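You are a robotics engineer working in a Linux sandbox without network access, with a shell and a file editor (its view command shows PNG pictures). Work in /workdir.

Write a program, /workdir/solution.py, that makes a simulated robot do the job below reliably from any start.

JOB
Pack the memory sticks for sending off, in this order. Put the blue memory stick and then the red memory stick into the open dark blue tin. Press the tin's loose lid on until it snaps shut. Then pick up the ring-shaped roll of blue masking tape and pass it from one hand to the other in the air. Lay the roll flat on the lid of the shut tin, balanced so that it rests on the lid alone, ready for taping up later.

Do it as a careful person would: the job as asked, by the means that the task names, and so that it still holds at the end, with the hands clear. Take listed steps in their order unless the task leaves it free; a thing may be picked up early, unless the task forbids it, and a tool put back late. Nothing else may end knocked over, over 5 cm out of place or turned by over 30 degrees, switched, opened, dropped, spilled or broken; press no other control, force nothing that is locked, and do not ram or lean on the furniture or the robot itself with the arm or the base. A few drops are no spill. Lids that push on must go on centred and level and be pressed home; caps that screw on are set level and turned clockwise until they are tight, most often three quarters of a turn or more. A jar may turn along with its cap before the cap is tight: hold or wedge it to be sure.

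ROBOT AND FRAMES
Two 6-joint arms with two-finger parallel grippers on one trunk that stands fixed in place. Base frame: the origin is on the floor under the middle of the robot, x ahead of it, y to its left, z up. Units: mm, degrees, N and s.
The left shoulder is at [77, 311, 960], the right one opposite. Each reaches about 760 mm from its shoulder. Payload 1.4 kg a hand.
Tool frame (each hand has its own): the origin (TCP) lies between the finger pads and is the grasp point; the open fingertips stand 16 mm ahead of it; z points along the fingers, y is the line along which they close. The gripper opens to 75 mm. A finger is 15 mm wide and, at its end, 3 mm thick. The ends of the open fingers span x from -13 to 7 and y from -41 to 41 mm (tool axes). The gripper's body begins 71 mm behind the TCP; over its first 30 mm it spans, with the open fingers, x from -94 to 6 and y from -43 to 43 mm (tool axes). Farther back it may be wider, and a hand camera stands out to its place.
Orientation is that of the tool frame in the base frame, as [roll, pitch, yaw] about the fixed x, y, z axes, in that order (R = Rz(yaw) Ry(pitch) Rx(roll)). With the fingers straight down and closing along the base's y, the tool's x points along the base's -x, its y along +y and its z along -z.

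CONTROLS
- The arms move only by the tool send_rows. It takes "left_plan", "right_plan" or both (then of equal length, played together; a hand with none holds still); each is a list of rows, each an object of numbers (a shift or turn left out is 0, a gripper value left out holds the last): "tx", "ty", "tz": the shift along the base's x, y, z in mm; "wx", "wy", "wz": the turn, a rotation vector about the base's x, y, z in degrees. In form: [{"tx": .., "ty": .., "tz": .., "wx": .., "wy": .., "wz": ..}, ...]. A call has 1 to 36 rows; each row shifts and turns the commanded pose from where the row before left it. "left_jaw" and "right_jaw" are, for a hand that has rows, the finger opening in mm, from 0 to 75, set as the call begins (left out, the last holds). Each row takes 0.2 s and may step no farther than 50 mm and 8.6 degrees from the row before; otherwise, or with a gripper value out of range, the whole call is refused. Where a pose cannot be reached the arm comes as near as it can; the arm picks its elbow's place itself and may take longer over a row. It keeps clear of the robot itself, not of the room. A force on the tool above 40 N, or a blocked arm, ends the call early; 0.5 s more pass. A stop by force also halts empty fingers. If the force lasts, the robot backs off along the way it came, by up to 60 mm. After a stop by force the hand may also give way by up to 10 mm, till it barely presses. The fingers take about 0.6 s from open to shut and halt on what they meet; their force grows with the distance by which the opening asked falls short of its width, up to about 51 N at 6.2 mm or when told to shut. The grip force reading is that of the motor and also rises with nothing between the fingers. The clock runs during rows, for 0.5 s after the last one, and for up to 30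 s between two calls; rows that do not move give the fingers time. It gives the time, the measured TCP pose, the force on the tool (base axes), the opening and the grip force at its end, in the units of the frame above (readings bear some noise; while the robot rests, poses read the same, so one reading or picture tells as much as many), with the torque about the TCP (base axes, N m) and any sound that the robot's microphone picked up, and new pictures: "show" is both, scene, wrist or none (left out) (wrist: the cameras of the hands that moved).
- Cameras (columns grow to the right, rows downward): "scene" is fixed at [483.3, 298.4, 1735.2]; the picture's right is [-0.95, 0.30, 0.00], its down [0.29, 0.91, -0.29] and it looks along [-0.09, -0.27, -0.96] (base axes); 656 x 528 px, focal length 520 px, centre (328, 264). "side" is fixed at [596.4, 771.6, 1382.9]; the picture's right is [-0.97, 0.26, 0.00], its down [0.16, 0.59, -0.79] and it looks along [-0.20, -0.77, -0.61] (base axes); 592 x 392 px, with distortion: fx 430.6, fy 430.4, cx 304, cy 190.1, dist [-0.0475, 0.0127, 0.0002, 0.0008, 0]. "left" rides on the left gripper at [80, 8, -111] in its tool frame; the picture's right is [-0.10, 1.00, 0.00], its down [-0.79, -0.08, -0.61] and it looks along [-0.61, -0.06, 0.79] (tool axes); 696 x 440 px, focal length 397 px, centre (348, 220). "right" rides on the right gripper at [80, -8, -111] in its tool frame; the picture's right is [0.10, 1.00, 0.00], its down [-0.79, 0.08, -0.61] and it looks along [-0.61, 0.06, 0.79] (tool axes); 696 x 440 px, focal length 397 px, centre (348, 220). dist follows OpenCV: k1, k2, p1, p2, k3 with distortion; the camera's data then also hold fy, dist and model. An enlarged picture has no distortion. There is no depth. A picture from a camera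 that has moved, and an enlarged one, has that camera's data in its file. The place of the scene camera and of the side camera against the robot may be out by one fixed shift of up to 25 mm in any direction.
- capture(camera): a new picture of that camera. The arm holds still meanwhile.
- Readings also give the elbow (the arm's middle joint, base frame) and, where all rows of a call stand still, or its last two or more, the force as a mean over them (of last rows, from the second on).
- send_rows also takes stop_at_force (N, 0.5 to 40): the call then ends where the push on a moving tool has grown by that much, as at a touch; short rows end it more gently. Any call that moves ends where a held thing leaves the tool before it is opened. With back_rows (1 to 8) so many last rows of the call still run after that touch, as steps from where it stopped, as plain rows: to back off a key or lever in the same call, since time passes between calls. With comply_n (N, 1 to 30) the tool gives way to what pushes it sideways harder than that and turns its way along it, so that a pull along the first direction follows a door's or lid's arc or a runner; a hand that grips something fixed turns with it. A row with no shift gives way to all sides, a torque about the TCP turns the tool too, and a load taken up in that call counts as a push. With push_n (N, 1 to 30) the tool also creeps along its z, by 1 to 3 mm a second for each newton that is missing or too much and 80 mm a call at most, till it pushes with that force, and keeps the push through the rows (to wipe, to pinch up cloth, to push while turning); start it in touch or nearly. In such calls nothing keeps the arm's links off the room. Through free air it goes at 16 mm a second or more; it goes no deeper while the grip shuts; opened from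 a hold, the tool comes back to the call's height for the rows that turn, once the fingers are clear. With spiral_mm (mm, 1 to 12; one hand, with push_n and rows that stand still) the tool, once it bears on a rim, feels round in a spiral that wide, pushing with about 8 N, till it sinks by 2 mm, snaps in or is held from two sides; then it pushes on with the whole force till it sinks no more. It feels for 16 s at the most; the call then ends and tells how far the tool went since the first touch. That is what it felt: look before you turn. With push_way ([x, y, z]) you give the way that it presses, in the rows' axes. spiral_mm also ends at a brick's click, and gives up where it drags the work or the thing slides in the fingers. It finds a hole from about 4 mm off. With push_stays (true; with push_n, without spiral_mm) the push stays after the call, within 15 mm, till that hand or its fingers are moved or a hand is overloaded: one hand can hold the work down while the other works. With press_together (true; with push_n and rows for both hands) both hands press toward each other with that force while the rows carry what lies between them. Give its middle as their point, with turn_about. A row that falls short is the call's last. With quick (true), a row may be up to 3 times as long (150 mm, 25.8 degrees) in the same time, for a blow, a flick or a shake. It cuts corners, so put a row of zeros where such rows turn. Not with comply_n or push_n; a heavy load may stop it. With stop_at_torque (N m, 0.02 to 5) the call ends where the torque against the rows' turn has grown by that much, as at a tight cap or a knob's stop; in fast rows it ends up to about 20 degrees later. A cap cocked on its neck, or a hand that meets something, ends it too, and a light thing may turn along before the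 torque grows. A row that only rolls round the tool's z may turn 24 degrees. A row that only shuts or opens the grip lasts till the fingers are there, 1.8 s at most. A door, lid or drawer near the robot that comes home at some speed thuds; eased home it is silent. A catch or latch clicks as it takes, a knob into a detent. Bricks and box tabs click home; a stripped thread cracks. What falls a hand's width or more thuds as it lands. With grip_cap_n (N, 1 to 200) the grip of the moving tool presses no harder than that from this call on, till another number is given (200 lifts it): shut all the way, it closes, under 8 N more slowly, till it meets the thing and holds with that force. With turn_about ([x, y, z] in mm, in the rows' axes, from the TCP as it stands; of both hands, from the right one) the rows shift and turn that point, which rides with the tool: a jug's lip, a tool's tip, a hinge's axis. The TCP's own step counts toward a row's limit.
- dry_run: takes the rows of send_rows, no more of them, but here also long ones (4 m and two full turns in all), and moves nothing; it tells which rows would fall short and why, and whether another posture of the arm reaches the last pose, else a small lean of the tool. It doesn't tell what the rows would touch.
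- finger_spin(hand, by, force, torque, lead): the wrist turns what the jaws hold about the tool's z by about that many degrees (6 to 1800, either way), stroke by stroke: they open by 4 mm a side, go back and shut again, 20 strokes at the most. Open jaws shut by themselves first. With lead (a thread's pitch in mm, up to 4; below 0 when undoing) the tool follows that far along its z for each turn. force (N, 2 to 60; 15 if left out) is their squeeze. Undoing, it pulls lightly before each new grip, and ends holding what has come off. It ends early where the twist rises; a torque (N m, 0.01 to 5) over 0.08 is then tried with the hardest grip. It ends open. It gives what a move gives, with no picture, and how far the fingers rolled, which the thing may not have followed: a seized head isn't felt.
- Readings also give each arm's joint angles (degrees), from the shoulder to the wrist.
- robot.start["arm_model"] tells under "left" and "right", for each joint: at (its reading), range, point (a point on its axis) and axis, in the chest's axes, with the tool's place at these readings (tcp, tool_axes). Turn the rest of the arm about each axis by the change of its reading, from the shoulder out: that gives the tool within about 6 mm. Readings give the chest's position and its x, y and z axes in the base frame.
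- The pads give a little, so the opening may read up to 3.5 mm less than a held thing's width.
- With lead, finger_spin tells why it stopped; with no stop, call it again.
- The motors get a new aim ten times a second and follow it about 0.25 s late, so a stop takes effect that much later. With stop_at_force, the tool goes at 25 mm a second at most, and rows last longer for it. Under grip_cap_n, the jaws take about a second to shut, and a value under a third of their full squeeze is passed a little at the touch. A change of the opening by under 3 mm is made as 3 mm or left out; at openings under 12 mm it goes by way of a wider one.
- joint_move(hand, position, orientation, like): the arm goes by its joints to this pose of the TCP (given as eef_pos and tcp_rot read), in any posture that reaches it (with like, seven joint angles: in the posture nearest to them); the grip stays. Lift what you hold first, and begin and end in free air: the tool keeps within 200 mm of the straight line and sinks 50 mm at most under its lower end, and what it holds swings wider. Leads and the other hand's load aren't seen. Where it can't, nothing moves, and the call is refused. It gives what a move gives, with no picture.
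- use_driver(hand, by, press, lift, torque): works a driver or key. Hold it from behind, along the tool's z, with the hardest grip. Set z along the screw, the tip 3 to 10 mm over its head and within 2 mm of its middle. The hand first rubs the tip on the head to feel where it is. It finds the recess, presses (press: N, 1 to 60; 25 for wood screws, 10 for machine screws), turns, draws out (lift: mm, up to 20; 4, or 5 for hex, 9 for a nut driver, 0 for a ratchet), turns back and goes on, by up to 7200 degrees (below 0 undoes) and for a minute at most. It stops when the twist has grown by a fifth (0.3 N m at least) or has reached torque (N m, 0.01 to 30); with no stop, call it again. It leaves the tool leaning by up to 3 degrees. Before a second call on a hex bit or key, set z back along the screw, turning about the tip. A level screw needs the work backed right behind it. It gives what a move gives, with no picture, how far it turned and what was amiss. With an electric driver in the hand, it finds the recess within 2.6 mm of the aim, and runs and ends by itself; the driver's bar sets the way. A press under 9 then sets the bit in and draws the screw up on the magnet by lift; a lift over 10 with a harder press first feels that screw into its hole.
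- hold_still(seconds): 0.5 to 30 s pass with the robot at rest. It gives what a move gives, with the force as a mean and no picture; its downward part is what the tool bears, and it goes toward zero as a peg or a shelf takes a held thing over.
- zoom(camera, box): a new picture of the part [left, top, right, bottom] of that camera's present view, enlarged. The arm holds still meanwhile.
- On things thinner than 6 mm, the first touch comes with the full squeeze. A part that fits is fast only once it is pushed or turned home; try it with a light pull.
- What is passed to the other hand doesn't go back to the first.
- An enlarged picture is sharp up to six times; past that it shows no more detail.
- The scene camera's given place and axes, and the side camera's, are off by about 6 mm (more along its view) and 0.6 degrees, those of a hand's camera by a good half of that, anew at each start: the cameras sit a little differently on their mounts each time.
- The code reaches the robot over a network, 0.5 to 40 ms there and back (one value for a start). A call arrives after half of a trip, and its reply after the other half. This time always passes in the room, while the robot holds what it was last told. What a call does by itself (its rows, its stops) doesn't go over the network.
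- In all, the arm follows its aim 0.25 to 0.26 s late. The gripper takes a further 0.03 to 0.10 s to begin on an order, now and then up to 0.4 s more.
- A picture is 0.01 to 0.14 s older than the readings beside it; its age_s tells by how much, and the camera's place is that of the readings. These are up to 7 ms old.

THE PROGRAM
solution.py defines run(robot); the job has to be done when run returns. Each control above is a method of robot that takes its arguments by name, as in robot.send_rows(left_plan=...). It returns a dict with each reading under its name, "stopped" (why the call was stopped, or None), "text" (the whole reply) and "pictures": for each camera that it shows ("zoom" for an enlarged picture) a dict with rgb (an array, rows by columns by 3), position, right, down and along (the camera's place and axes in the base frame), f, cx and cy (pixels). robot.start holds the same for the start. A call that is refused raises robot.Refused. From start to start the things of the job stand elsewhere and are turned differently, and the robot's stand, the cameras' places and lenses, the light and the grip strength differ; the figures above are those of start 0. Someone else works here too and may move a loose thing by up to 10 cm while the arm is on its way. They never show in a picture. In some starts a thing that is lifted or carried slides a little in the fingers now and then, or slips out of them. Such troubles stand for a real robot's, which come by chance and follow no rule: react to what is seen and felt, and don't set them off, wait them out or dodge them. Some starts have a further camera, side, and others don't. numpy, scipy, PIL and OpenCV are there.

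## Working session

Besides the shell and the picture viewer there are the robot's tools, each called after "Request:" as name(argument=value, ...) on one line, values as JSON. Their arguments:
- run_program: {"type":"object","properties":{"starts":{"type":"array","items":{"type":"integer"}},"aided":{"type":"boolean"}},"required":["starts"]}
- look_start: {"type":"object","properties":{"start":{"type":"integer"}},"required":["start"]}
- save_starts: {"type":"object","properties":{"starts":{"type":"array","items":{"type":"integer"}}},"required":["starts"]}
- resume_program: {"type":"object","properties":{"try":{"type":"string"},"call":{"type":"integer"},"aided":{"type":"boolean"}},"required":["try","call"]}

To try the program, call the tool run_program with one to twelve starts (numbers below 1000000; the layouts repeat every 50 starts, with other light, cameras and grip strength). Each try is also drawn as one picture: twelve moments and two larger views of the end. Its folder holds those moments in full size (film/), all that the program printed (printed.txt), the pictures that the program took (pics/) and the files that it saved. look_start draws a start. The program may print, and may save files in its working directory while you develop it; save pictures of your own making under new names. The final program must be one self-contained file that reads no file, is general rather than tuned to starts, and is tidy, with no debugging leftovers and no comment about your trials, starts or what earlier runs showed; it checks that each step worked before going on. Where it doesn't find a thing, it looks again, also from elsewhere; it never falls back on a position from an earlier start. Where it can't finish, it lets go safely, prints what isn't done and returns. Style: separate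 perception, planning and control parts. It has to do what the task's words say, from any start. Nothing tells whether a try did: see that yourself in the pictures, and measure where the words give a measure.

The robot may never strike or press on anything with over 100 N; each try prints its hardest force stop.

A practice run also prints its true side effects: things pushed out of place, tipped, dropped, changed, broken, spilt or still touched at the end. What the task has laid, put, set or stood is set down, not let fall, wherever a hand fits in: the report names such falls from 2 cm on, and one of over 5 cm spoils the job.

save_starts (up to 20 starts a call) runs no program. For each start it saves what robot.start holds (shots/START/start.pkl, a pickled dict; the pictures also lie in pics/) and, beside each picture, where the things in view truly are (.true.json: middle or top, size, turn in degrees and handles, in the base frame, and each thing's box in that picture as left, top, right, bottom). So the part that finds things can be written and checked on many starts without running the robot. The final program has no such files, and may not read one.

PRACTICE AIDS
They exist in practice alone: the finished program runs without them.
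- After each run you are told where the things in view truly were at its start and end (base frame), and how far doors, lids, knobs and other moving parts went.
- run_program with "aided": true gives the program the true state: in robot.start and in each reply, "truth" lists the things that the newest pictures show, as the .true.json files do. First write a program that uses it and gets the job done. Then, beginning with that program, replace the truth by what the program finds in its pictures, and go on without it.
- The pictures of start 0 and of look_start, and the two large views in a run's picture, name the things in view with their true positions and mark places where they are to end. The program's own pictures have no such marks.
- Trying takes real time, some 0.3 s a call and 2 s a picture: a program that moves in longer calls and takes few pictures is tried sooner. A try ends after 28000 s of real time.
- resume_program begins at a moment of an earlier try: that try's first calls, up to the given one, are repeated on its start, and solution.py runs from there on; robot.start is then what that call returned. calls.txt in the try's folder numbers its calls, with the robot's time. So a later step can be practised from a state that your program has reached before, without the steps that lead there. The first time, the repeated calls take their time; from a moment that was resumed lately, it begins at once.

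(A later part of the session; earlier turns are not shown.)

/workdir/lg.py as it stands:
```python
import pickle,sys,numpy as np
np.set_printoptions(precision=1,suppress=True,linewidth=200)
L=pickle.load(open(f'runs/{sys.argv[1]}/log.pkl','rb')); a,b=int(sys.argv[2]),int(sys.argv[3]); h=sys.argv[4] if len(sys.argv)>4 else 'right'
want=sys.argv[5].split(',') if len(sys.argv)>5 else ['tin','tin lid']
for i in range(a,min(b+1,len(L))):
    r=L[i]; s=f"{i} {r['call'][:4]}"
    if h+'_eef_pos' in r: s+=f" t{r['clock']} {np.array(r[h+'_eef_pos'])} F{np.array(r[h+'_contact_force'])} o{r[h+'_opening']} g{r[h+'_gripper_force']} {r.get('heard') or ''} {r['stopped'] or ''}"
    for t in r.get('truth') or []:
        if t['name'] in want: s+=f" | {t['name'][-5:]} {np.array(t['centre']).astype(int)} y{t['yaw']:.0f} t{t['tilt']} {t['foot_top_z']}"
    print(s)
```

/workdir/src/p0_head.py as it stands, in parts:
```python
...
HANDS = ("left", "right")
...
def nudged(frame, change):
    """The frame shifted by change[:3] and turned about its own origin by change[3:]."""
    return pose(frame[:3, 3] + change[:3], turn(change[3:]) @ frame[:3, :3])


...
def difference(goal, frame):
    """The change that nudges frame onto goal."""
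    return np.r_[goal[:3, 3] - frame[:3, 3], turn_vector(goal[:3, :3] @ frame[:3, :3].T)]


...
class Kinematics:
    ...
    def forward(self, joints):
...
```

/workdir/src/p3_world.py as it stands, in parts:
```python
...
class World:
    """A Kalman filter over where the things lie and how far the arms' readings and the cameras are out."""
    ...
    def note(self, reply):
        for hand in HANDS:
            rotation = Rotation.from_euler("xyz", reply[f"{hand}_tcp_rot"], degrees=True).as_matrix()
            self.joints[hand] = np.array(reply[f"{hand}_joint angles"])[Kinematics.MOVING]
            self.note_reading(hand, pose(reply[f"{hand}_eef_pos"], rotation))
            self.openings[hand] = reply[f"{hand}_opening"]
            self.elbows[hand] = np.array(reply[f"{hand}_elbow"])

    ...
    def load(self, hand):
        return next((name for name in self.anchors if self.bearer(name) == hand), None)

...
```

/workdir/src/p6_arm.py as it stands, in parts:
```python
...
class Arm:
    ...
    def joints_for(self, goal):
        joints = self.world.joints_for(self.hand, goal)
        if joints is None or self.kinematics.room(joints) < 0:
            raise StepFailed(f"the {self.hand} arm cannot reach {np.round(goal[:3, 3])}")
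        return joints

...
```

View /workdir/runs/015_start0/film.png

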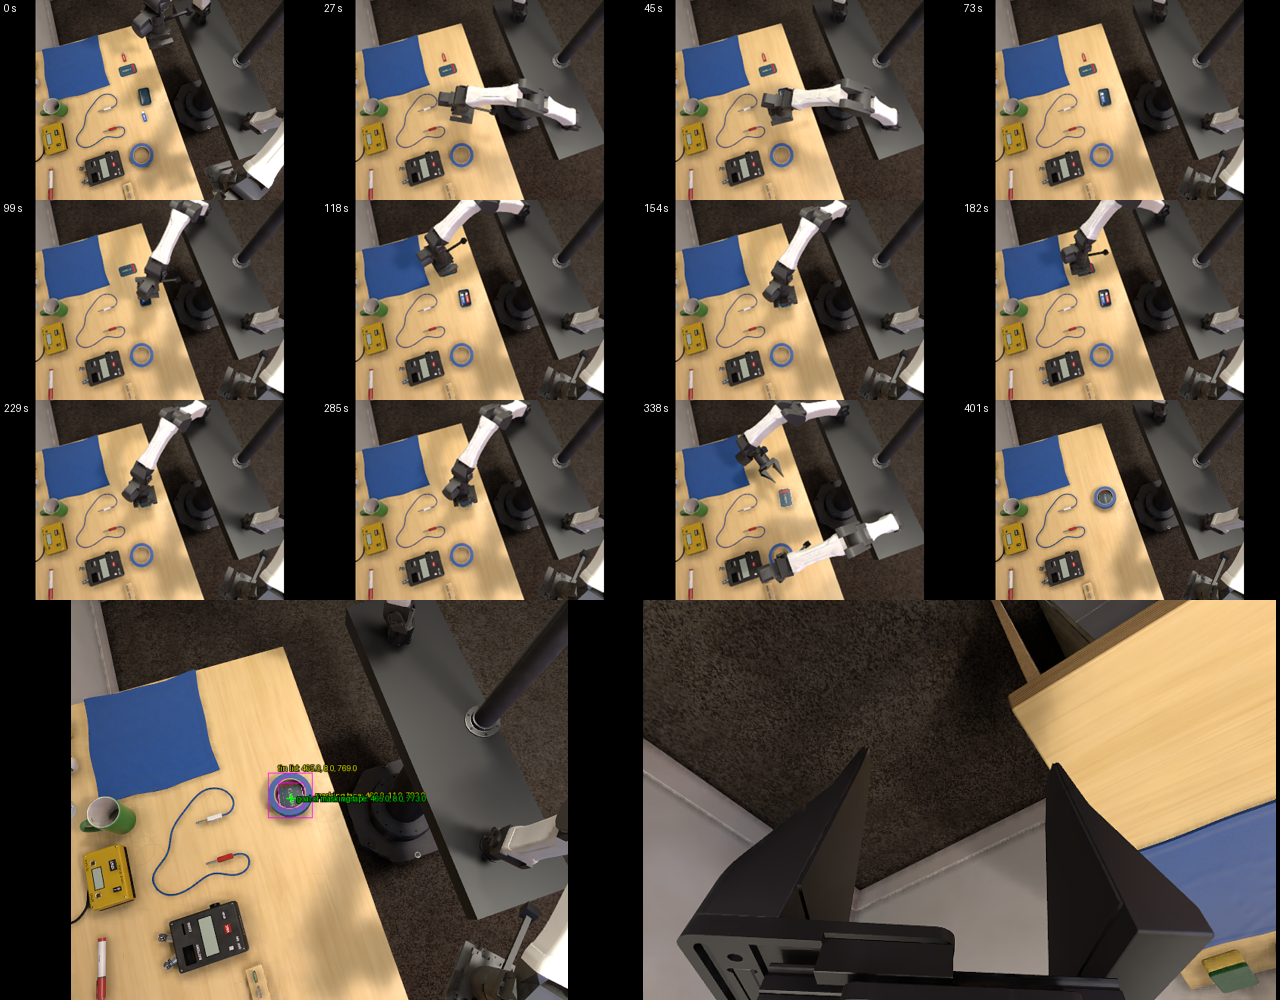

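```bash
cd /workdir && cat > o.sh <<'E'
#!/bin/bash
# o.sh run pattern before after : context of a pattern in the dev log
grep -v "fingers NO" runs/$1/out.txt | sed -E 's/( [01]\.[0-9]{2}\/[0-9]+){3}(( [01]\.[0-9]{2}\/[0-9]+)+)/&/; s/([01]\.[0-9]{2})\/[0-9]+ ([01]\.)/\1 \2/g; s/([01]\.[0-9]{2})\/[0-9]+ ([01]\.)/\1 \2/g; s/  +/ /g' | cut -c1-170 | grep -B${3:-8} -A${4:-0} -E "${2:-Trouble}"
E
chmod +x o.sh; ./o.sh 015_start0 Trouble 14; echo; ./o.sh 015_start1 Trouble 9; echo; ./o.sh 015_start7 Trouble 6 12; python3 lg.py 015_start0 228 232 right "masking tape"
```

```text
 84 r lid@right ok sh0.8 0.74 0.74 0.74 0.75 0.40 0.28 0.31/97 d1.4/0.3 [ 2.1 -0.1 17.2] yaw -179.8 tilt 16.9 ERR [ -6. -11.6 -0.5] -1
 86 r lid@right ok sh0.8 0.81 0.86 0.84 0.84 0.34 0.83 0.33/101 d0.5/0.3 [ 2.4 -0.1 16.7] yaw -179.8 tilt 17.1 ERR [-3.1 -3.5 1.7] -1
 86 r tin@desk ok sh0.8 0.68 0.57 1.00/153 d9.2/1.2 [462.1 -2.4 749.3] yaw 82.2 tilt 0.1 ERR [-6.9 -9.4 -0.2] -1
 90 r lid@right ok sh0.8 0.79 0.80 0.79 0.79 0.45 0.29 0.32/100 d0.2/0.1 [ 2.5 -0.1 16.6] yaw -179.8 tilt 17.2 ERR [ -3.5 -11.3 0.8] -1
 90 r tin@desk ok sh0.3 0.98/57 d3.4/0.8 [462.1 -2.3 749.4] yaw 82.1 tilt 0.1 ERR [-6.9 -9.3 -0.1] -1
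 93 r lid@right ok sh0.8 0.76 0.74 0.76 0.74 0.38 0.30 0.73/224 d0.0/0.0 [ 2.5 -0.1 16.5] yaw -179.8 tilt 17.2 ERR [ -6.3 -11.5 1.4] -1
 93 r tin@desk ok sh0.3 0.65/34 d2.5/0.3 [462.1 -2.4 749.3] yaw 82.1 tilt 0.1 ERR [-6.9 -9.3 -0.2] -1
 96 r lid@right ok sh0.8 0.78 0.78 0.79 0.79 0.38 0.37 0.62/188 d0.0/0.0 [ 2.5 -0.1 16.5] yaw -179.8 tilt 17.2 ERR [ -7.6 -13.5 0.8] -1
 96 r tin@desk ok sh0.3 0.96/46 d2.6/0.6 [462. -2.5 748.9] yaw 82.1 tilt 0.1 ERR [-7. -9.4 -0.6] -1
 99 r lid@right ok sh0.8 0.80 0.80 0.80 0.80 0.42 0.35 0.31/97 d0.0/0.0 [ 2.5 -0.1 16.5] yaw -179.8 tilt 17.2 ERR [ -6.8 -11.4 -0.1] -1
 99 r tin@desk ok sh0.2 0.98/51 d0.3/0.3 [461.9 -2.5 748.9] yaw 82.1 tilt 0.1 ERR [-7.1 -9.5 -0.6] -1
 102 r lid@right ok sh0.8 0.81 0.80 0.81 0.80 0.41 0.32 0.32/98 d0.0/0.0 [ 2.5 -0.1 16.5] yaw -179.8 tilt 17.2 ERR [ -5.3 -12.3 0.6] -0
 102 r tin@desk ok sh0.3 1.00/51 d1.7/0.2 [462. -2.5 748.7] yaw 82.1 tilt 0.1 ERR [-7. -9.5 -0.8] -1
 down 102 [ 1.6 1.4 -9.9 0.2 -0.6 0.4] F [-4.5, -3.6, -0.6]
Trouble: the right hand could not be lined up with the tin.

 down 50 [ 2.7 0.8 1. -0.1 -0.3 0.1] F [-0.3, 0.1, 4.6]
 jaw 51 left 0 -> 55.0 grip 16.4 F [-3.6, 2.9, 2.8]
 53 l blue stick@left ok sh0.8 1.00 0.56 0.67/62 d4.9/22.8 [ 8.5 -0.1 18.1] yaw 89.8 tilt 59.2 ERR [-4.8 -3.1 0.5] -0
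 55 l blue stick@left ok sh0.9 0.87/82 d1.0/0.6 [ 9. -0.1 17.2] yaw 90.0 tilt 58.7 ERR [-5.2 -7.1 3.7] 0
 55 l tin@desk ok sh0.6 0.79 0.80 0.79 0.79 0.59 0.80 0.66/95 d10.9/1.8 [559.8 -79.4 750.5] yaw 74.9 tilt 0.0 ERR [-4.2 -0.4 1. ] -0
 59 l blue stick@left ok sh0.9 0.92/86 d0.3/0.8 [ 8.9 -0.2 17.5] yaw 90.4 tilt 58.6 ERR [-5. 1.9 -1.4] 0
 59 l tin@desk NO sh1.0 0.53/97 d0.0/0.0 [559.8 -79.4 750.5] yaw 74.9 tilt 0.0 ERR [-4.2 -0.4 1. ] -0
 homed 59 [ 0.5 -0.5 -0.1 -0.1 0.4 0.7]
 down 61 [-2.6 1.1 -5.4 0.3 0.3 0.1] F [-5.0, 5.4, 4.8]
Trouble: the left hand met something on its way down.
--
 # 164 stops so far: 1
 165 r lid@right ok sh0.9 0.84 0.84 0.87 0.84 0.40 0.65 0.85/245 d6.8/3.1 [ 1.5 0. 11.6] yaw -179.4 tilt 28.2 ERR [-13.9 0.9 0.3] 2
 165 r tin@desk ok sh0.9 0.82 0.91 0.90/150 d1.3/1.4 [546.8 -75.7 750.3] yaw 73.9 tilt 0.0 ERR [-19.2 2.3 0.8] 1
 # 166 stops so far: 1
 # 167 stops so far: 1
 # 168 stops so far: 1
 169 r lid@right ok sh0.8 0.79 0.79 0.79 0.79 0.40 0.80 0.43/125 d0.2/0.1 [ 1.6 -0. 11.5] yaw -179.3 tilt 28.1 ERR [-13.2 -0.9 1.1] 1
 169 r tin@desk ok sh0.2 0.92/49 d5.7/0.4 [549.6 -75.8 750.6] yaw 73.6 tilt 0.0 ERR [-16.4 1.2 1.1] 1
 down 169 [13.2 3.6 -2.1 1.3 -2. 0.4] F [1.1, -0.2, -0.2]
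Trouble: the right hand could not be lined up with the tin.
--
 # 250 stops so far: 1
 # 251 stops so far: 1
 # 252 stops so far: 1
 jaw 252 right 0 -> 17.8 grip 32.8 F [-0.1, -0.9, 0.1]
 # 253 stops so far: 1
 jaw 253 left 44 -> 43.6 grip 0.1 F [-2.2, 0.8, 0.1]
 # 254 stops so far: 1
 # 255 stops so far: 1
 256 r roll@right ok sh0.8 0.92/251 d1.7/3.2 [ 8.9 45.9 24. ] yaw 45.5 tilt 30.3 ERR [-9.4 0. 2.7] 0
Trouble: the right arm cannot reach [607. 3. 820.].
--
 # 270 stops so far: 1
 271 r roll@right ok sh0.8 0.99/271 d0.0/0.1 [ 9. 45.9 23.7] yaw 45.3 tilt 30.1 ERR [-10.7 0.4 2.1] 0
 # 272 stops so far: 1
 # 273 stops so far: 1
 274 r roll@right ok sh0.8 0.97/268 d0.0/0.1 [ 9. 45.9 23.6] yaw 45.2 tilt 30.0 ERR [-10.1 -0.5 2.6] 0
 down 274 [ 1.8 1. -9.3 0.2 -0.3 0. ] F [-2.3, -3.9, -1.3]
 # 275 stops so far: 1 / stopped in row 1 (right hand): the force on the tool changed by as much as was asked; the commanded pose now lies on the row's line, as far along
 # 276 stops so far: 1
 jaw 276 right 75.0 -> 74.8 grip 0.1 F [0.4, -0.1, -0.4]
Trouble: the right hand could not be lined up with the desk.

 70 r lid@desk ok sh1.0 0.89/302 d1.6/0.4 [ 456.4 -182.2 748.9] yaw -0.0 tilt 0.0 ERR [-3.6 -2.2 -0.6] -0
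 homed 70 [ 1.2 -0.5 -0.4 0.1 -0. 0.2]
 down 72 [ 0.5 -0.2 0.4 -0.2 0. 0.3] F [-2.4, -0.3, 4.4]
 jaw 73 right 0 -> 60.0 grip 15.8 F [-4.0, -0.6, 2.4]
 75 r lid@right ok sh0.8 0.71 0.71 0.71 0.70 0.32 0.31 0.29/94 d0.7/0.5 [ 2.8 -0.1 17. ] yaw -179.9 tilt 16.9 ERR [-3. -2.8 -1.2] -0
 # 76 stopped in row 6 (right hand): the held thing left the tool; the commanded pose is now the measured one
Trouble: the right arm was stopped: stopped in row 6 (right hand): the held thing left the tool; the commanded pose is now the measured one.
 find 80 scene lid [ 449.9 -176.8 748.9] yaw 5.0 tilt 0.0 desk
PLAN #80 t=137 right lid -> tin [ 0. 0. 18.] yaw 0.0 tilt 0.0 pitch 17 open 75.0 merit 29 
 82 r lid@desk ok sh1.0 0.79 0.79 0.79 0.92/263 d2.3/0.8 [ 450. -176.8 748.9] yaw 5.0 tilt 0.0 ERR [-4. -1.8 -0.6] 0
 86 r lid@desk ok sh1.0 0.88/297 d1.6/0.3 [ 449.9 -176.9 748.7] yaw 5.0 tilt 0.0 ERR [-4.1 -1.9 -0.8] 0
 89 r lid@desk ok sh1.0 0.87/295 d0.4/0.1 [ 449.9 -176.9 748.7] yaw 5.0 tilt 0.0 ERR [-4.1 -1.9 -0.8] 0
 homed 89 [ 0.2 0.3 1. -0. -0.2 0.1]
 down 91 [-0.2 -1.5 -0. -0. 0.4 -0.2] F [0.0, -0.3, 4.8]
 jaw 92 right 0 -> 60.0 grip 16.3 F [-2.5, -0.7, 1.5]
 94 r lid@right ok sh0.8 0.79 0.78 0.78 0.77 0.78 0.31 0.35/113 d0.4/0.2 [ 5.4 -0.1 16.2] yaw -179.8 tilt 17.6 ERR [-2.6 -1.7 -1.4] 0
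 96 r lid@right ok sh0.8 0.70 0.73 0.72 0.75 0.38 0.32 0.52/166 d0.2/1.1 [ 5.4 -0.2 16. ] yaw -179.9 tilt 18.1 ERR [-3.5 1.7 -0.4] 0
 96 r tin@desk ok sh0.8 0.89/142 d5.6/1.6 [380.8 -94.3 748.5] yaw 81.0 tilt 0.1 ERR [-4.2 -1.3 -1. ] -0
 100 r lid@right ok sh0.8 0.78 0.77 0.80 0.80 0.42 0.36 0.33/110 d0.5/0.5 [ 5.7 -0.1 15.6] yaw -179.8 tilt 18.1 ERR [-3.2 -3.3 -0.6] -0
228 send t389.2 [425.9  -3.9 795.4] F[ 0.7 -0.6  2.2] o44.5 g0.0   |  tape [466  11 783] y-31 t180 [770.0, 795.0]
229 send t390.7 [428.6  -2.5 818.9] F[-1.3 -2.4 -2.2] o44.5 g0.0   |  tape [466  11 783] y-31 t180 [770.0, 795.0]
230 send t395.2 [440.9  -2.  880.1] F[3.4 3.9 0.5] o74.9 g0.0   |  tape [466  11 783] y-31 t180 [770.0, 795.0]
231 capt |  tape [466  11 783] y-31 t180 [770.0, 795.0]
232 send t401.0 [ 259.4 -463.9  967.5] F[ 3.5 -1.1  1.4] o74.9 g0.2   |  tape [466  11 783] y-31 t180 [770.0, 795.0]
```

```bash
cd /workdir && python3 lg.py 015_start0 87 102 right "tin lid" | cut -c1-200 | grep -v capt; python3 - <<'E'
import pickle,numpy as np
np.set_printoptions(precision=2,suppress=True,linewidth=200)
L=pickle.load(open('/workdir/runs/015_start0/log.pkl','rb'))
for i in range(87,102):
    r=L[i]
    if r['call']=='send_rows':
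        rows=np.array([list(x.values()) for x in r['args']['right_plan']]); print(i,rows.sum(0),len(rows),np.array(r['right_joint angles']))
E
python3 lg.py 015_start1 48 62 left "memory stick,tin" | cut -c1-250| grep -v capt; ./o.sh 015_start1 "stops so far: 1" 14 | head -24 | cut -c1-200;  python3 lg.py 015_start7 71 77 right "tin lid" | cut -c1-200
```

```text
87 send t147.8 [466.9  15.5 817.7] F[-10.6  -6.1   0.3] o60.1 g18.7   | n lid [467  11 797] y83 t1 [795.0, 799.0]
88 send t149.2 [464.6  16.7 804.3] F[0.5 1.  1.9] o60.1 g18.5   | n lid [466  10 784] y83 t1 [782.0, 786.0]
89 send t151.9 [466.3  15.8 802.9] F[-0.7  0.3 -0.2] o60.1 g18.3   | n lid [467  10 782] y83 t1 [780.0, 784.0]
91 send t153.8 [466.2  16.  800.7] F[ 5.4  3.3 -1.2] o60.1 g18.6   | n lid [468   9 779] y83 t0 [778.0, 781.0]
92 send t156.5 [467.2  14.9 800.2] F[-1.4 -1.3 -0.4] o60.1 g18.7   | n lid [468   9 779] y83 t0 [777.0, 781.0]
94 send t158.5 [467.3  17.  801.4] F[ 3.4  0.9 -1.1] o60.1 g18.7   | n lid [469  10 780] y83 t0 [778.0, 782.0]
95 send t161.2 [470.   17.2 805.8] F[-4.9 -3.6 -0.5] o60.1 g18.5   | n lid [471  12 785] y83 t1 [783.0, 788.0]
97 send t163.2 [467.1  14.7 800.3] F[ 4.2  3.7 -0.3] o60.1 g18.6   | n lid [468   9 779] y83 t0 [777.0, 781.0]
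98 send t166.0 [468.7  16.6 804.5] F[-3.4 -2.9 -0.4] o60.1 g18.6   | n lid [470  11 784] y83 t1 [782.0, 786.0]
100 send t167.9 [470.6  15.7 804.9] F[ 3.1  3.5 -0.2] o60.1 g18.8   | n lid [471  11 783] y82 t1 [781.0, 786.0]
101 send t170.6 [467.   13.7 799.1] F[-4.5 -3.6 -0.6] o60.1 g18.7   | n lid [467   9 778] y82 t0 [777.0, 780.0]
87 [95.6 37.5 -6.   0.5  1.  -0.1] 8 [ 36.8  54.9   0.   60.7  49.8  76.3 -45.9]
88 [ -5.2   0.6 -18.9  -0.6   0.3  -0.1] 4 [ 37.1  55.7   0.   62.2  47.6  76.4 -45.8]
89 [ 4.4  1.1  9.5  0.7 -0.8  0.1] 11 [ 36.9  56.1   0.   61.7  47.8  76.4 -45.9]
91 [ 1.1  1.2  3.6  0.4 -1.7 -0.3] 3 [ 37.1  55.2   0.   64.   45.4  77.  -45.6]
92 [ 0.9 -1.6 -4.  -0.2  0.5  0. ] 11 [ 37.   55.6   0.   63.5  45.9  77.1 -45.7]
94 [ 2.1  3.8  6.6  0.5 -1.2  0.6] 3 [ 37.2  55.3   0.   63.7  45.5  77.2 -45.8]
95 [ 0.2 -1.7 -4.4 -0.2  0.7 -0.5] 11 [ 37.   55.2   0.   63.   45.9  77.1 -45.7]
97 [-1.8 -1.6  2.   0.1  0.  -0.6] 3 [ 37.   55.1   0.   64.3  45.1  77.1 -45.4]
98 [ 0.  -0.3 -4.  -0.2  0.4  0.2] 11 [ 37.   55.1   0.   63.4  45.7  77.  -45.5]
100 [ 1.3 -3.3  2.9  0.2 -0.3 -1. ] 3 [ 36.8  55.1   0.   63.5  45.4  77.1 -45. ]
101 [-1.8  2.  -4.  -0.2  0.4  0.6] 11 [ 36.8  55.3   0.   64.3  45.1  77.1 -44.9]
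49 send t81.3 [544.   87.2 786.9] F[-2.5  1.   0.8] o72.0 g0.0   | stick [550  98 754] y0 t90 [750.0, 758.0] | tin [564 -79 758] y-105 t0 [750.0, 767.0] | stick [ 560 -262  754] y0 t90 [750.0, 758.0]
50 send t83.1 [539.6  86.8 775.8] F[-0.3  0.1  4.6] o71.8 g0.1   | stick [550  98 754] y0 t90 [750.0, 758.0] | tin [564 -79 758] y-105 t0 [750.0, 767.0] | stick [ 560 -262  754] y0 t90 [750.0, 758.0]
51 send t85.6 [542.2  86.2 775.7] F[-3.6  2.9  2.8] o55.0 g16.4   | stick [550  98 754] y0 t90 [750.0, 758.0] | tin [564 -79 758] y-105 t0 [750.0, 767.0] | stick [ 560 -262  754] y0 t90 [750.0, 758.0]
52 send t87.6 [542.1  87.  821.2] F[-0.6  1.4 -2.5] o55.0 g15.7   | stick [550  98 797] y0 t90 [793.0, 802.0] | tin [564 -79 758] y-105 t0 [750.0, 767.0] | stick [ 560 -262  754] y0 t90 [750.0, 758.0]
54 send t90.6 [498.1 -66.7 852.4] F[ 7.  -6.3 -3. ] o55.0 g16.9   | stick [516 -56 825] y-16 t90 [817.0, 832.0] | tin [564 -79 758] y-105 t0 [750.0, 767.0] | stick [ 560 -262  754] y0 t90 [750.0, 758.0]
56 send t93.0 [558.3 -92.5 849.1] F[-4.9  4.5  1.8] o55.0 g16.4   | stick [575 -85 822] y-16 t90 [815.0, 830.0] | tin [564 -79 758] y-105 t0 [750.0, 767.0] | stick [ 560 -262  754] y0 t90 [750.0, 758.0]
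57 send t94.7 [558.8 -98.7 815.8] F[-4.7  4.4  3. ] o55.0 g16.6   | stick [578 -88 789] y-15 t91 [781.0, 797.0] | tin [564 -79 758] y-105 t0 [750.0, 767.0] | stick [ 560 -262  754] y0 t90 [750.0, 758.0]
58 send t97.4 [558.3 -93.6 810.5] F[ 1.3 -1.   0.2] o55.0 g16.5   | stick [576 -84 783] y-16 t90 [775.0, 790.0] | tin [564 -79 758] y-105 t0 [750.0, 767.0] | stick [ 560 -262  754] y0 t90 [750.0, 758.0]
60 send t99.3 [556.6 -95.2 795.7] F[-4.   3.5  2.2] o55.0 g16.7   | stick [576 -84 769] y-15 t91 [761.0, 776.0] | tin [564 -79 758] y-105 t0 [750.0, 767.0] | stick [ 560 -262  754] y0 t90 [750.0, 758.0]
61 send t100.9 [560.8 -95.4 793.3] F[-5.   5.4  4.8] o55.0 g16.0   | stick [578 -86 767] y-15 t91 [760.0, 775.0] | tin [564 -79 758] y-105 t0 [750.0, 767.0] | stick [ 560 -262  754] y0 t90 [750.0, 758.0]
62 send t103.0 [562.4 -95.3 847.5] F[ 0.3  0.8 -1.5] o55.0 g16.5   | stick [580 -87 819] y-15 t90 [811.0, 827.0] | tin [564 -79 758] y-105 t0 [750.0, 767.0] | stick [ 560 -262  754] y0 t90 [750.0, 758.0]
 homed 143 [ 0.5 0.3 -0.2 -0.2 -0.4 0.2]
 down 145 [ 1.3 0.9 0.4 0.2 -0.1 0.1] F [-1.4, -0.3, 3.0]
 jaw 146 right 0 -> 60.1 grip 17.2 F [-3.3, -0.3, 2.9]
 148 r lid@right ok sh0.8 0.64 0.67 0.66 0.65 0.38 0.43 0.24/72 d1.7/0.2 [ 4.2 -0.1 18. ] yaw -179.9 tilt 30.4 ERR [-8.6 -3.1 0.1] 2
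 150 r lid@right ok sh0.9 0.83 0.61 0.60 0.61 0.37 0.35 0.37/112 d0.4/0.2 [ 4.4 -0.1 17.8] yaw -179.9 tilt 30.5 ERR [-11. 1.3 1. ] 2
 150 r tin@desk ok sh1.0 0.80 0.74 0.90/152 d7.8/1.3 [548.7 -75.3 750.6] yaw 73.0 tilt 0.0 ERR [-20.3 1.7 1.1] 1
 154 r lid@right ok sh0.9 0.86/253 d0.1/0.0 [ 4.4 -0.1 17.7] yaw -179.9 tilt 30.5 ERR [-12.2 0.6 -0. ] 2
 154 r tin@desk NO sh0.3 0.45/21 d0.0/0.0 [548.7 -75.3 750.6] yaw 73.0 tilt 0.0 ERR [-20.3 1.7 1.1] 1
 homed 154 [ 0. -0.9 -1.8 0. 0.1 0. ]
 down 156 [ 1.3 -1. 3. 0.1 0.1 -0.2] F [1.5, -0.6, 2.9]
 push 157 6 [545.8 -80.5 780.1] F [5.1, 0.3, 8.7] ([569.0, -77.0, 758.0], 750.0) ([560.0, -76.0, 768.0], 767.0)
 push 158 12 [544.9 -82.6 776.9] F [-1.7, -0.6, 12.2] ([569.0, -77.0, 758.0], 750.0) ([560.0, -76.0, 768.0], 767.0)
 push 159 17 [544.1 -83.5 772.1] F [1.9, 0.0, 16.7] ([569.0, -77.0, 758.0], 750.0) ([560.0, -76.0, 768.0], 766.0)
 push 160 22 [541.9 -84.6 768.2] F [1.6, 0.2, 22.8] ([569.0, -77.0, 758.0], 750.0) ([560.0, -76.0, 768.0], 766.0)
 # 161 stops so far: 1 / stopped in row 2 (right hand): the arm was blocked (hand on something outside); the commanded pose is now the measured one
 push 161 28 [548. -80.7 776. ] F [-5.1, -1.6, 4.1] ([569.0, -77.0, 758.0], 750.0) ([562.0, -74.0, 769.0], 767.0)
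 # 162 stops so far: 1
 push 162 1 [548.3 -81. 775.7] F [-2.0, -0.9, 4.9] ([569.0, -77.0, 758.0], 750.0) ([562.0, -75.0, 769.0], 767.0)
 # 163 stops so far: 1
 # 164 stops so far: 1
 165 r lid@right ok sh0.9 0.84 0.84 0.87 0.84 0.40 0.65 0.85/245 d6.8/3.1 [ 1.5 0. 11.6] yaw -179.4 tilt 28.2 ERR [-13.9 0.9 0.3] 2
 165 r tin@desk ok sh0.9 0.82 0.91 0.90/150 d1.3/1.4 [546.8 -75.7 750.3] yaw 73.9 tilt 0.0 ERR [-19.2 2.3 0.8] 1
 # 166 stops so far: 1
 # 167 stops so far: 1
71 send t122.6 [ 457.  -179.4  772.8] F[-0.7 -0.1  1.6] o74.9 g0.0   | n lid [ 460 -180  751] y0 t0 [750.0, 753.0]
72 send t124.1 [ 457.7 -178.6  766.8] F[-2.4 -0.3  4.4] o74.9 g0.0   | n lid [ 460 -180  751] y0 t0 [750.0, 753.0]
73 send t126.5 [ 458.7 -177.8  766.8] F[-4.  -0.6  2.4] o60.0 g15.8   | n lid [ 461 -179  752] y0 t0 [750.0, 753.0]
74 send t128.4 [ 459.9 -177.3  813.5] F[ 0.8 -0.9 -4.5] o60.0 g16.2   | n lid [ 462 -178  797] y0 t0 [795.0, 799.0]
75 capt | n lid [ 462 -178  797] y0 t0 [795.0, 799.0]
76 send t131.3 [ 431.  -161.9  814.8] F[1.9 0.6 0.3] o39.5 g0.1  stopped in row 6 (right hand): the held thing left the tool; the commanded pose is now the measured one | n lid [ 454 -175  751] y5 t0 
77 send t132.6 [ 432.4 -162.1  834.9] F[ 3.5  1.7 -1.8] o19.0 g0.1   | n lid [ 454 -175  751] y5 t0 [750.0, 753.0]
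```

```bash
cd /workdir && cat > tau.py <<'E'
import sys,pickle
for f in ('p0_head','p1_shapes','p2_find','p3_world'): exec(open(f'src/{f}.py').read())
np.set_printoptions(precision=2,suppress=True,linewidth=200,sign=' ',floatmode='fixed')
K=np.radians([80,80,80,10,10,10])
def taus(run):
    L=pickle.load(open(f'runs/{run}/log.pkl','rb')); W=World(L[0]); cmd=dict(W.readings); prev=dict(W.joints)
    for i,r in enumerate(L[1:],1):
        if r['call']!='send_rows': continue
        W.note(r)
        for h in HANDS:
            rows=r['args'].get(h+'_plan')
            if rows:
                for x in rows: cmd[h]=nudged(cmd[h],np.array(list(x.values())))
                if r['stopped'] or 'out of reach' in r['text']: cmd[h]=W.readings[h]
                k=W.kinematics[h]; J=W.joints[h]; F0=k.forward(J)
                Jac=np.array([difference(k.forward(J+0.01*u),F0)/0.01 for u in np.eye(6)])
                tau=-(np.degrees(Jac[:,:3])/1000@r[h+'_contact_force']+Jac[:,3:]@r[h+'_moment'])
                t=k.joints_for(cmd[h])
                yield dict(i=i,h=h,n=len(rows),way=J-prev[h],trail=None if t is None else t-J,tk=tau/K,J=J,o=W.openings[h],off=difference(k.forward(J+tau/K),cmd[h]),stop=r['stopped'])
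        prev=dict(W.joints)
if __name__=='__main__':
    for d in taus(sys.argv[1]):
        if int(sys.argv[2])<=d['i']<=int(sys.argv[3]): print(d['i'],d['h'][0],'%2d'%d['n'],'way',np.clip(d['way'],-9.9,9.9),'tau/K',d['tk'],'off',d['off'])
E
python3 tau.py 015_start0 40 112
```

```text
41 l 25 way [-9.90 -9.90  9.90  9.90  0.89  1.44] tau/K [-0.05  0.08  0.59  3.73  0.44 -0.46] off [-12.61  -9.85   0.48  -2.65   3.62  -0.35]
42 r 20 way [ 9.90  9.90 -9.90 -9.90 -0.60  0.41] tau/K [  0.37  -0.54  -1.58 -10.62  -1.26   0.31] off [ 51.26  11.31  12.03   3.01 -12.46  -0.04]
44 r  6 way [-0.40 -7.15  9.90 -9.90  2.32  5.04] tau/K [-0.36  0.47  1.74 10.10  0.91 -0.25] off [-55.98 -10.24 -16.82  -2.17  13.18   0.07]
45 r  5 way [ 0.31  2.78  2.24 -5.12  0.05 -0.18] tau/K [ 0.02  0.94  0.64  1.00 -0.07 -0.05] off [-8.91 -0.85 -3.72  0.07  1.99 -0.15]
46 r 11 way [-0.16  0.14  0.18 -0.33 -0.15  0.13] tau/K [-0.12 -0.41 -0.57 -2.41  0.42 -0.07] off [12.58 -0.57  4.10  0.06 -3.00 -0.17]
48 r  3 way [-0.57  0.23 -1.39  0.30 -0.26 -1.05] tau/K [ -0.07  -0.46  -1.91 -11.24   0.14  -0.01] off [ 57.35   7.28  29.78   1.04 -13.74  -0.32]
49 r 11 way [-0.13  0.08  0.11 -0.22 -0.21 -0.32] tau/K [-0.14 -0.35 -0.63 -3.22  0.38  0.08] off [18.12 -0.19  7.50  0.07 -4.11 -0.20]
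51 r  5 way [-0.13  1.36  0.99 -2.17 -0.23 -0.02] tau/K [-0.14 -0.01 -0.74 -5.14  0.21  0.12] off [29.24  3.40 13.59  0.29 -6.57 -0.42]
52 r  4 way [-0.10  0.54  0.23 -0.98 -0.15 -0.19] tau/K [ 0.14  1.87  2.01  7.16  0.11 -0.47] off [-46.97  -2.32 -14.12  -1.49  10.30   0.56]
53 r  4 way [-0.16  0.03  0.16 -0.47 -0.93 -0.16] tau/K [-0.24  1.13  0.90  2.06  0.98 -0.36] off [-14.02  -3.14  -5.09  -0.77   3.12   0.05]
54 r  7 way [-0.08 -5.01 -2.85  7.96  0.03 -0.17] tau/K [-0.48 -0.77 -0.29  0.91  1.84 -0.37] off [-4.78 -7.62 -3.39 -1.51  1.03 -0.45]
56 r 15 way [ 9.90  6.59 -9.90  9.90  9.90  9.90] tau/K [ 0.02  0.72  1.22  6.34 -0.26 -0.48] off [-26.67 -23.91  -7.61  -5.09   6.11   0.64]
58 r  4 way [-2.77  7.66 -9.90  3.70 -2.09 -3.31] tau/K [ -0.03  -1.29  -2.71 -17.21   0.16   2.03] off [ 66.00  57.57  52.22  14.63 -17.04  -2.11]
59 r  4 way [-0.08  1.06  2.52 -3.38  0.05 -0.03] tau/K [-0.37  0.63  0.44  0.90  0.89 -0.57] off [-2.23 -7.90  0.69 -1.67  0.04 -0.21]
60 r 11 way [ 0.02  0.67 -1.16  0.60 -0.32 -0.15] tau/K [-0.12 -0.70 -1.04 -5.66  0.54  0.61] off [25.22 18.16 13.72  4.48 -5.80 -0.81]
62 r  6 way [-0.32  0.81  2.69 -3.84 -0.33 -0.28] tau/K [-0.20  0.37  0.40  1.62  0.57 -0.73] off [-5.01 -7.00  0.72 -2.02  0.92  0.23]
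63 r  4 way [-0.09  0.34  0.43 -1.35 -0.31 -0.50] tau/K [-0.20  0.65  0.32 -0.07  0.44 -0.26] off [ 0.57 -2.08  2.46 -0.79 -0.33  0.05]
64 r  4 way [ 0.03  0.00  0.01 -0.08  0.08  0.01] tau/K [-0.29  0.81  0.24 -1.44  0.53 -0.01] off [ 5.94  1.03  2.10  0.01 -1.49 -0.32]
65 r  7 way [-0.15 -2.77 -3.99  6.89 -0.29 -0.02] tau/K [-0.27 -0.73 -0.26  1.15  0.64 -0.49] off [-1.44 -6.05 -5.51 -1.63  0.66  0.06]
66 r 11 way [-1.51  1.35 -9.07  9.90 -9.90 -9.90] tau/K [ -0.35  -0.63  -1.42 -10.14   0.64  -0.41] off [ 44.03  29.14  19.65   6.98 -10.63  -0.46]
68 r 10 way [-9.90 -4.24  9.90 -3.09  0.85  1.65] tau/K [-0.01  0.36  1.25  8.80 -0.19  0.04] off [-43.47  -9.67  -4.72  -2.77  10.86   0.61]
70 r  7 way [-1.29 -8.33  9.90 -9.90  3.10  9.90] tau/K [ 0.04  0.29  1.31  8.08 -0.01  0.04] off [-44.83  -9.61 -16.17  -2.73  10.43   0.61]
71 r  6 way [-0.01  3.07  2.19 -5.49 -0.08  0.16] tau/K [-0.58  0.75  0.44  0.41  1.66 -0.13] off [-1.96 -9.34 -1.27 -2.02  0.41 -0.57]
72 r 11 way [-0.01  0.24 -0.19  0.26  0.02  0.02] tau/K [-0.05 -0.12 -0.06 -0.01  0.15 -0.16] off [-1.61 -1.52 -1.89 -0.27  0.35 -0.10]
74 r  3 way [ 0.23 -0.53  0.39 -0.45  0.12 -0.40] tau/K [-0.03 -0.05  0.81  5.92  0.25 -0.48] off [-29.73 -10.05 -12.48  -2.01   7.23  -0.05]
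75 r 11 way [-0.05 -0.03 -0.37  0.44  0.18 -0.05] tau/K [-0.01  0.26  0.46  2.26  0.21  0.01] off [-13.20  -4.57  -6.98  -1.10   3.19  -0.04]
77 r  3 way [ 0.13  0.05  0.80 -0.66 -0.04  0.05] tau/K [ 0.10 -0.08  0.32  2.40 -0.30  0.09] off [-11.23  -3.14  -4.72  -0.32   2.89   0.35]
78 r 11 way [ 0.12 -0.34 -0.29  0.36  0.18  0.28] tau/K [ 0.04  0.16  0.54  3.14 -0.02 -0.03] off [-17.28  -3.94  -6.36  -1.16   3.87   0.02]
80 r  4 way [-0.08  1.00  0.80 -1.40 -0.09 -0.23] tau/K [-0.33  0.27 -0.26 -2.72  0.96 -0.17] off [15.54 -1.39  6.53 -0.03 -3.49 -0.69]
81 r  4 way [-0.00  0.72 -0.01 -0.20 -0.02  0.04] tau/K [ 0.01  0.53 -0.13 -2.54  0.11  0.49] off [ 8.92  2.50  5.17  0.51 -2.02 -0.11]
82 r  4 way [ 0.00  0.10 -0.01 -0.85 -0.12  0.22] tau/K [-0.02  0.48 -0.08 -2.09  0.22  0.21] off [10.15  2.57  4.87  0.59 -2.31 -0.09]
83 r  7 way [-0.05 -4.94 -3.03  7.97 -0.02 -0.05] tau/K [ 0.17 -0.76 -0.52 -0.73 -0.46  0.13] off [ 2.45  3.54 -0.64  0.76 -0.54  0.42]
85 r 18 way [ 9.90 -7.80  9.90 -1.25 -9.90 -9.90] tau/K [ 0.11 -0.24  0.01  1.06 -0.60  0.45] off [-3.95 -2.44 -3.48 -0.88  1.47 -0.72]
87 r  8 way [-3.92  9.90 -9.90  9.90 -2.29 -4.06] tau/K [ -0.55  -1.10  -2.47 -16.57   1.34  -2.89] off [ 72.18  41.63  49.68  10.58 -18.66   1.47]
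88 r  4 way [ 0.29  0.80  1.60 -2.22  0.12  0.14] tau/K [-0.19  0.77  0.58  1.63  0.73  0.16] off [-5.64 -8.99 -0.88 -1.81  1.29 -0.23]
89 r 11 way [-0.22  0.42 -0.47  0.16 -0.10 -0.14] tau/K [-0.22 -0.10 -0.11 -0.50  0.67 -0.41] off [ 4.29 -1.95 -0.04 -0.27 -0.91  0.10]
91 r  3 way [ 0.22 -0.88  2.28 -2.37  0.63  0.24] tau/K [ 0.25  0.25  1.12  8.17 -0.58  1.26] off [-38.49 -23.70 -16.48  -5.74   9.14  -0.63]
92 r 11 way [-0.11  0.38 -0.64  0.56  0.14 -0.09] tau/K [ 0.06 -0.36 -0.50 -2.71 -0.26 -0.30] off [ 9.52  9.02  3.61  1.78 -2.35  0.57]
94 r  3 way [ 0.19 -0.24  0.24 -0.46  0.01 -0.08] tau/K [ 0.53 -0.04  0.48  4.13 -1.16  0.55] off [-25.26  -8.60 -13.00  -2.65   5.74   0.10]
95 r 11 way [-0.22 -0.16 -0.66  0.39 -0.15  0.10] tau/K [-0.07 -0.85 -1.43 -8.53  0.07 -1.01] off [35.69 25.25 23.79  6.10 -8.75  0.87]
97 r  3 way [-0.01 -0.06  1.33 -0.77  0.11  0.24] tau/K [-0.16  0.51  1.16  7.50  0.35  1.14] off [-33.76 -27.52 -19.53  -6.37   8.22  -0.92]
98 r 11 way [ 0.03 -0.02 -0.90  0.60 -0.12 -0.08] tau/K [ 0.10 -0.59 -1.01 -5.85 -0.10 -0.89] off [23.94 20.10 16.00  4.27 -6.11  1.27]
100 r  3 way [-0.22 -0.05  0.04 -0.32  0.06  0.53] tau/K [-0.34  0.42  0.95  6.19  0.84  0.76] off [-23.84 -20.99 -12.73  -5.28   6.16  -0.67]
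101 r 11 way [ 0.08  0.22  0.82 -0.24  0.08  0.06] tau/K [ 0.07 -0.90 -1.43 -8.30 -0.14 -1.29] off [33.67 26.13 19.71  5.79 -8.37  1.28]
103 r  4 way [ 0.07 -0.65 -3.44  3.89  0.06  0.02] tau/K [-0.07 -1.02 -0.50  0.26  0.04  0.32] off [ 0.59  0.63 -0.22 -0.17  0.13 -0.37]
105 r 18 way [-9.90 -9.90  9.90 -9.90  9.90  9.90] tau/K [-0.20  0.48  1.32  7.55  0.68 -0.16] off [-41.24 -11.65 -18.92  -3.40  10.24   0.61]
106 r  6 way [-0.07  2.50  3.36 -6.23  0.18  0.19] tau/K [-0.17  0.26  0.20  0.35  0.28  0.18] off [-1.84 -1.27  3.47 -0.69  0.11  0.02]
107 r 11 way [-0.05  0.23 -0.53  0.06 -0.13  0.02] tau/K [ 0.02  0.32  0.26  0.84  0.01 -0.22] off [-6.84 -1.91 -5.67 -0.56  1.55  0.15]
109 r  3 way [-0.28  0.00  0.72 -0.48 -0.75 -0.42] tau/K [-0.22 -0.44 -0.03  1.35  0.56 -0.38] off [-3.19 -3.32  1.79 -0.71  0.80 -0.05]
110 r 11 way [ 0.18  0.17 -0.44  0.57  0.37  0.09] tau/K [-0.17 -0.26 -0.31 -1.25  0.19 -0.08] off [ 6.13 -0.27  1.57  0.07 -1.22 -0.10]
112 r  4 way [-0.17  0.49  0.98 -1.71 -0.14  0.01] tau/K [-0.25  0.82  0.67  1.78  0.58 -0.13] off [-11.42  -6.27  -3.93  -1.54   2.50  -0.17]
```

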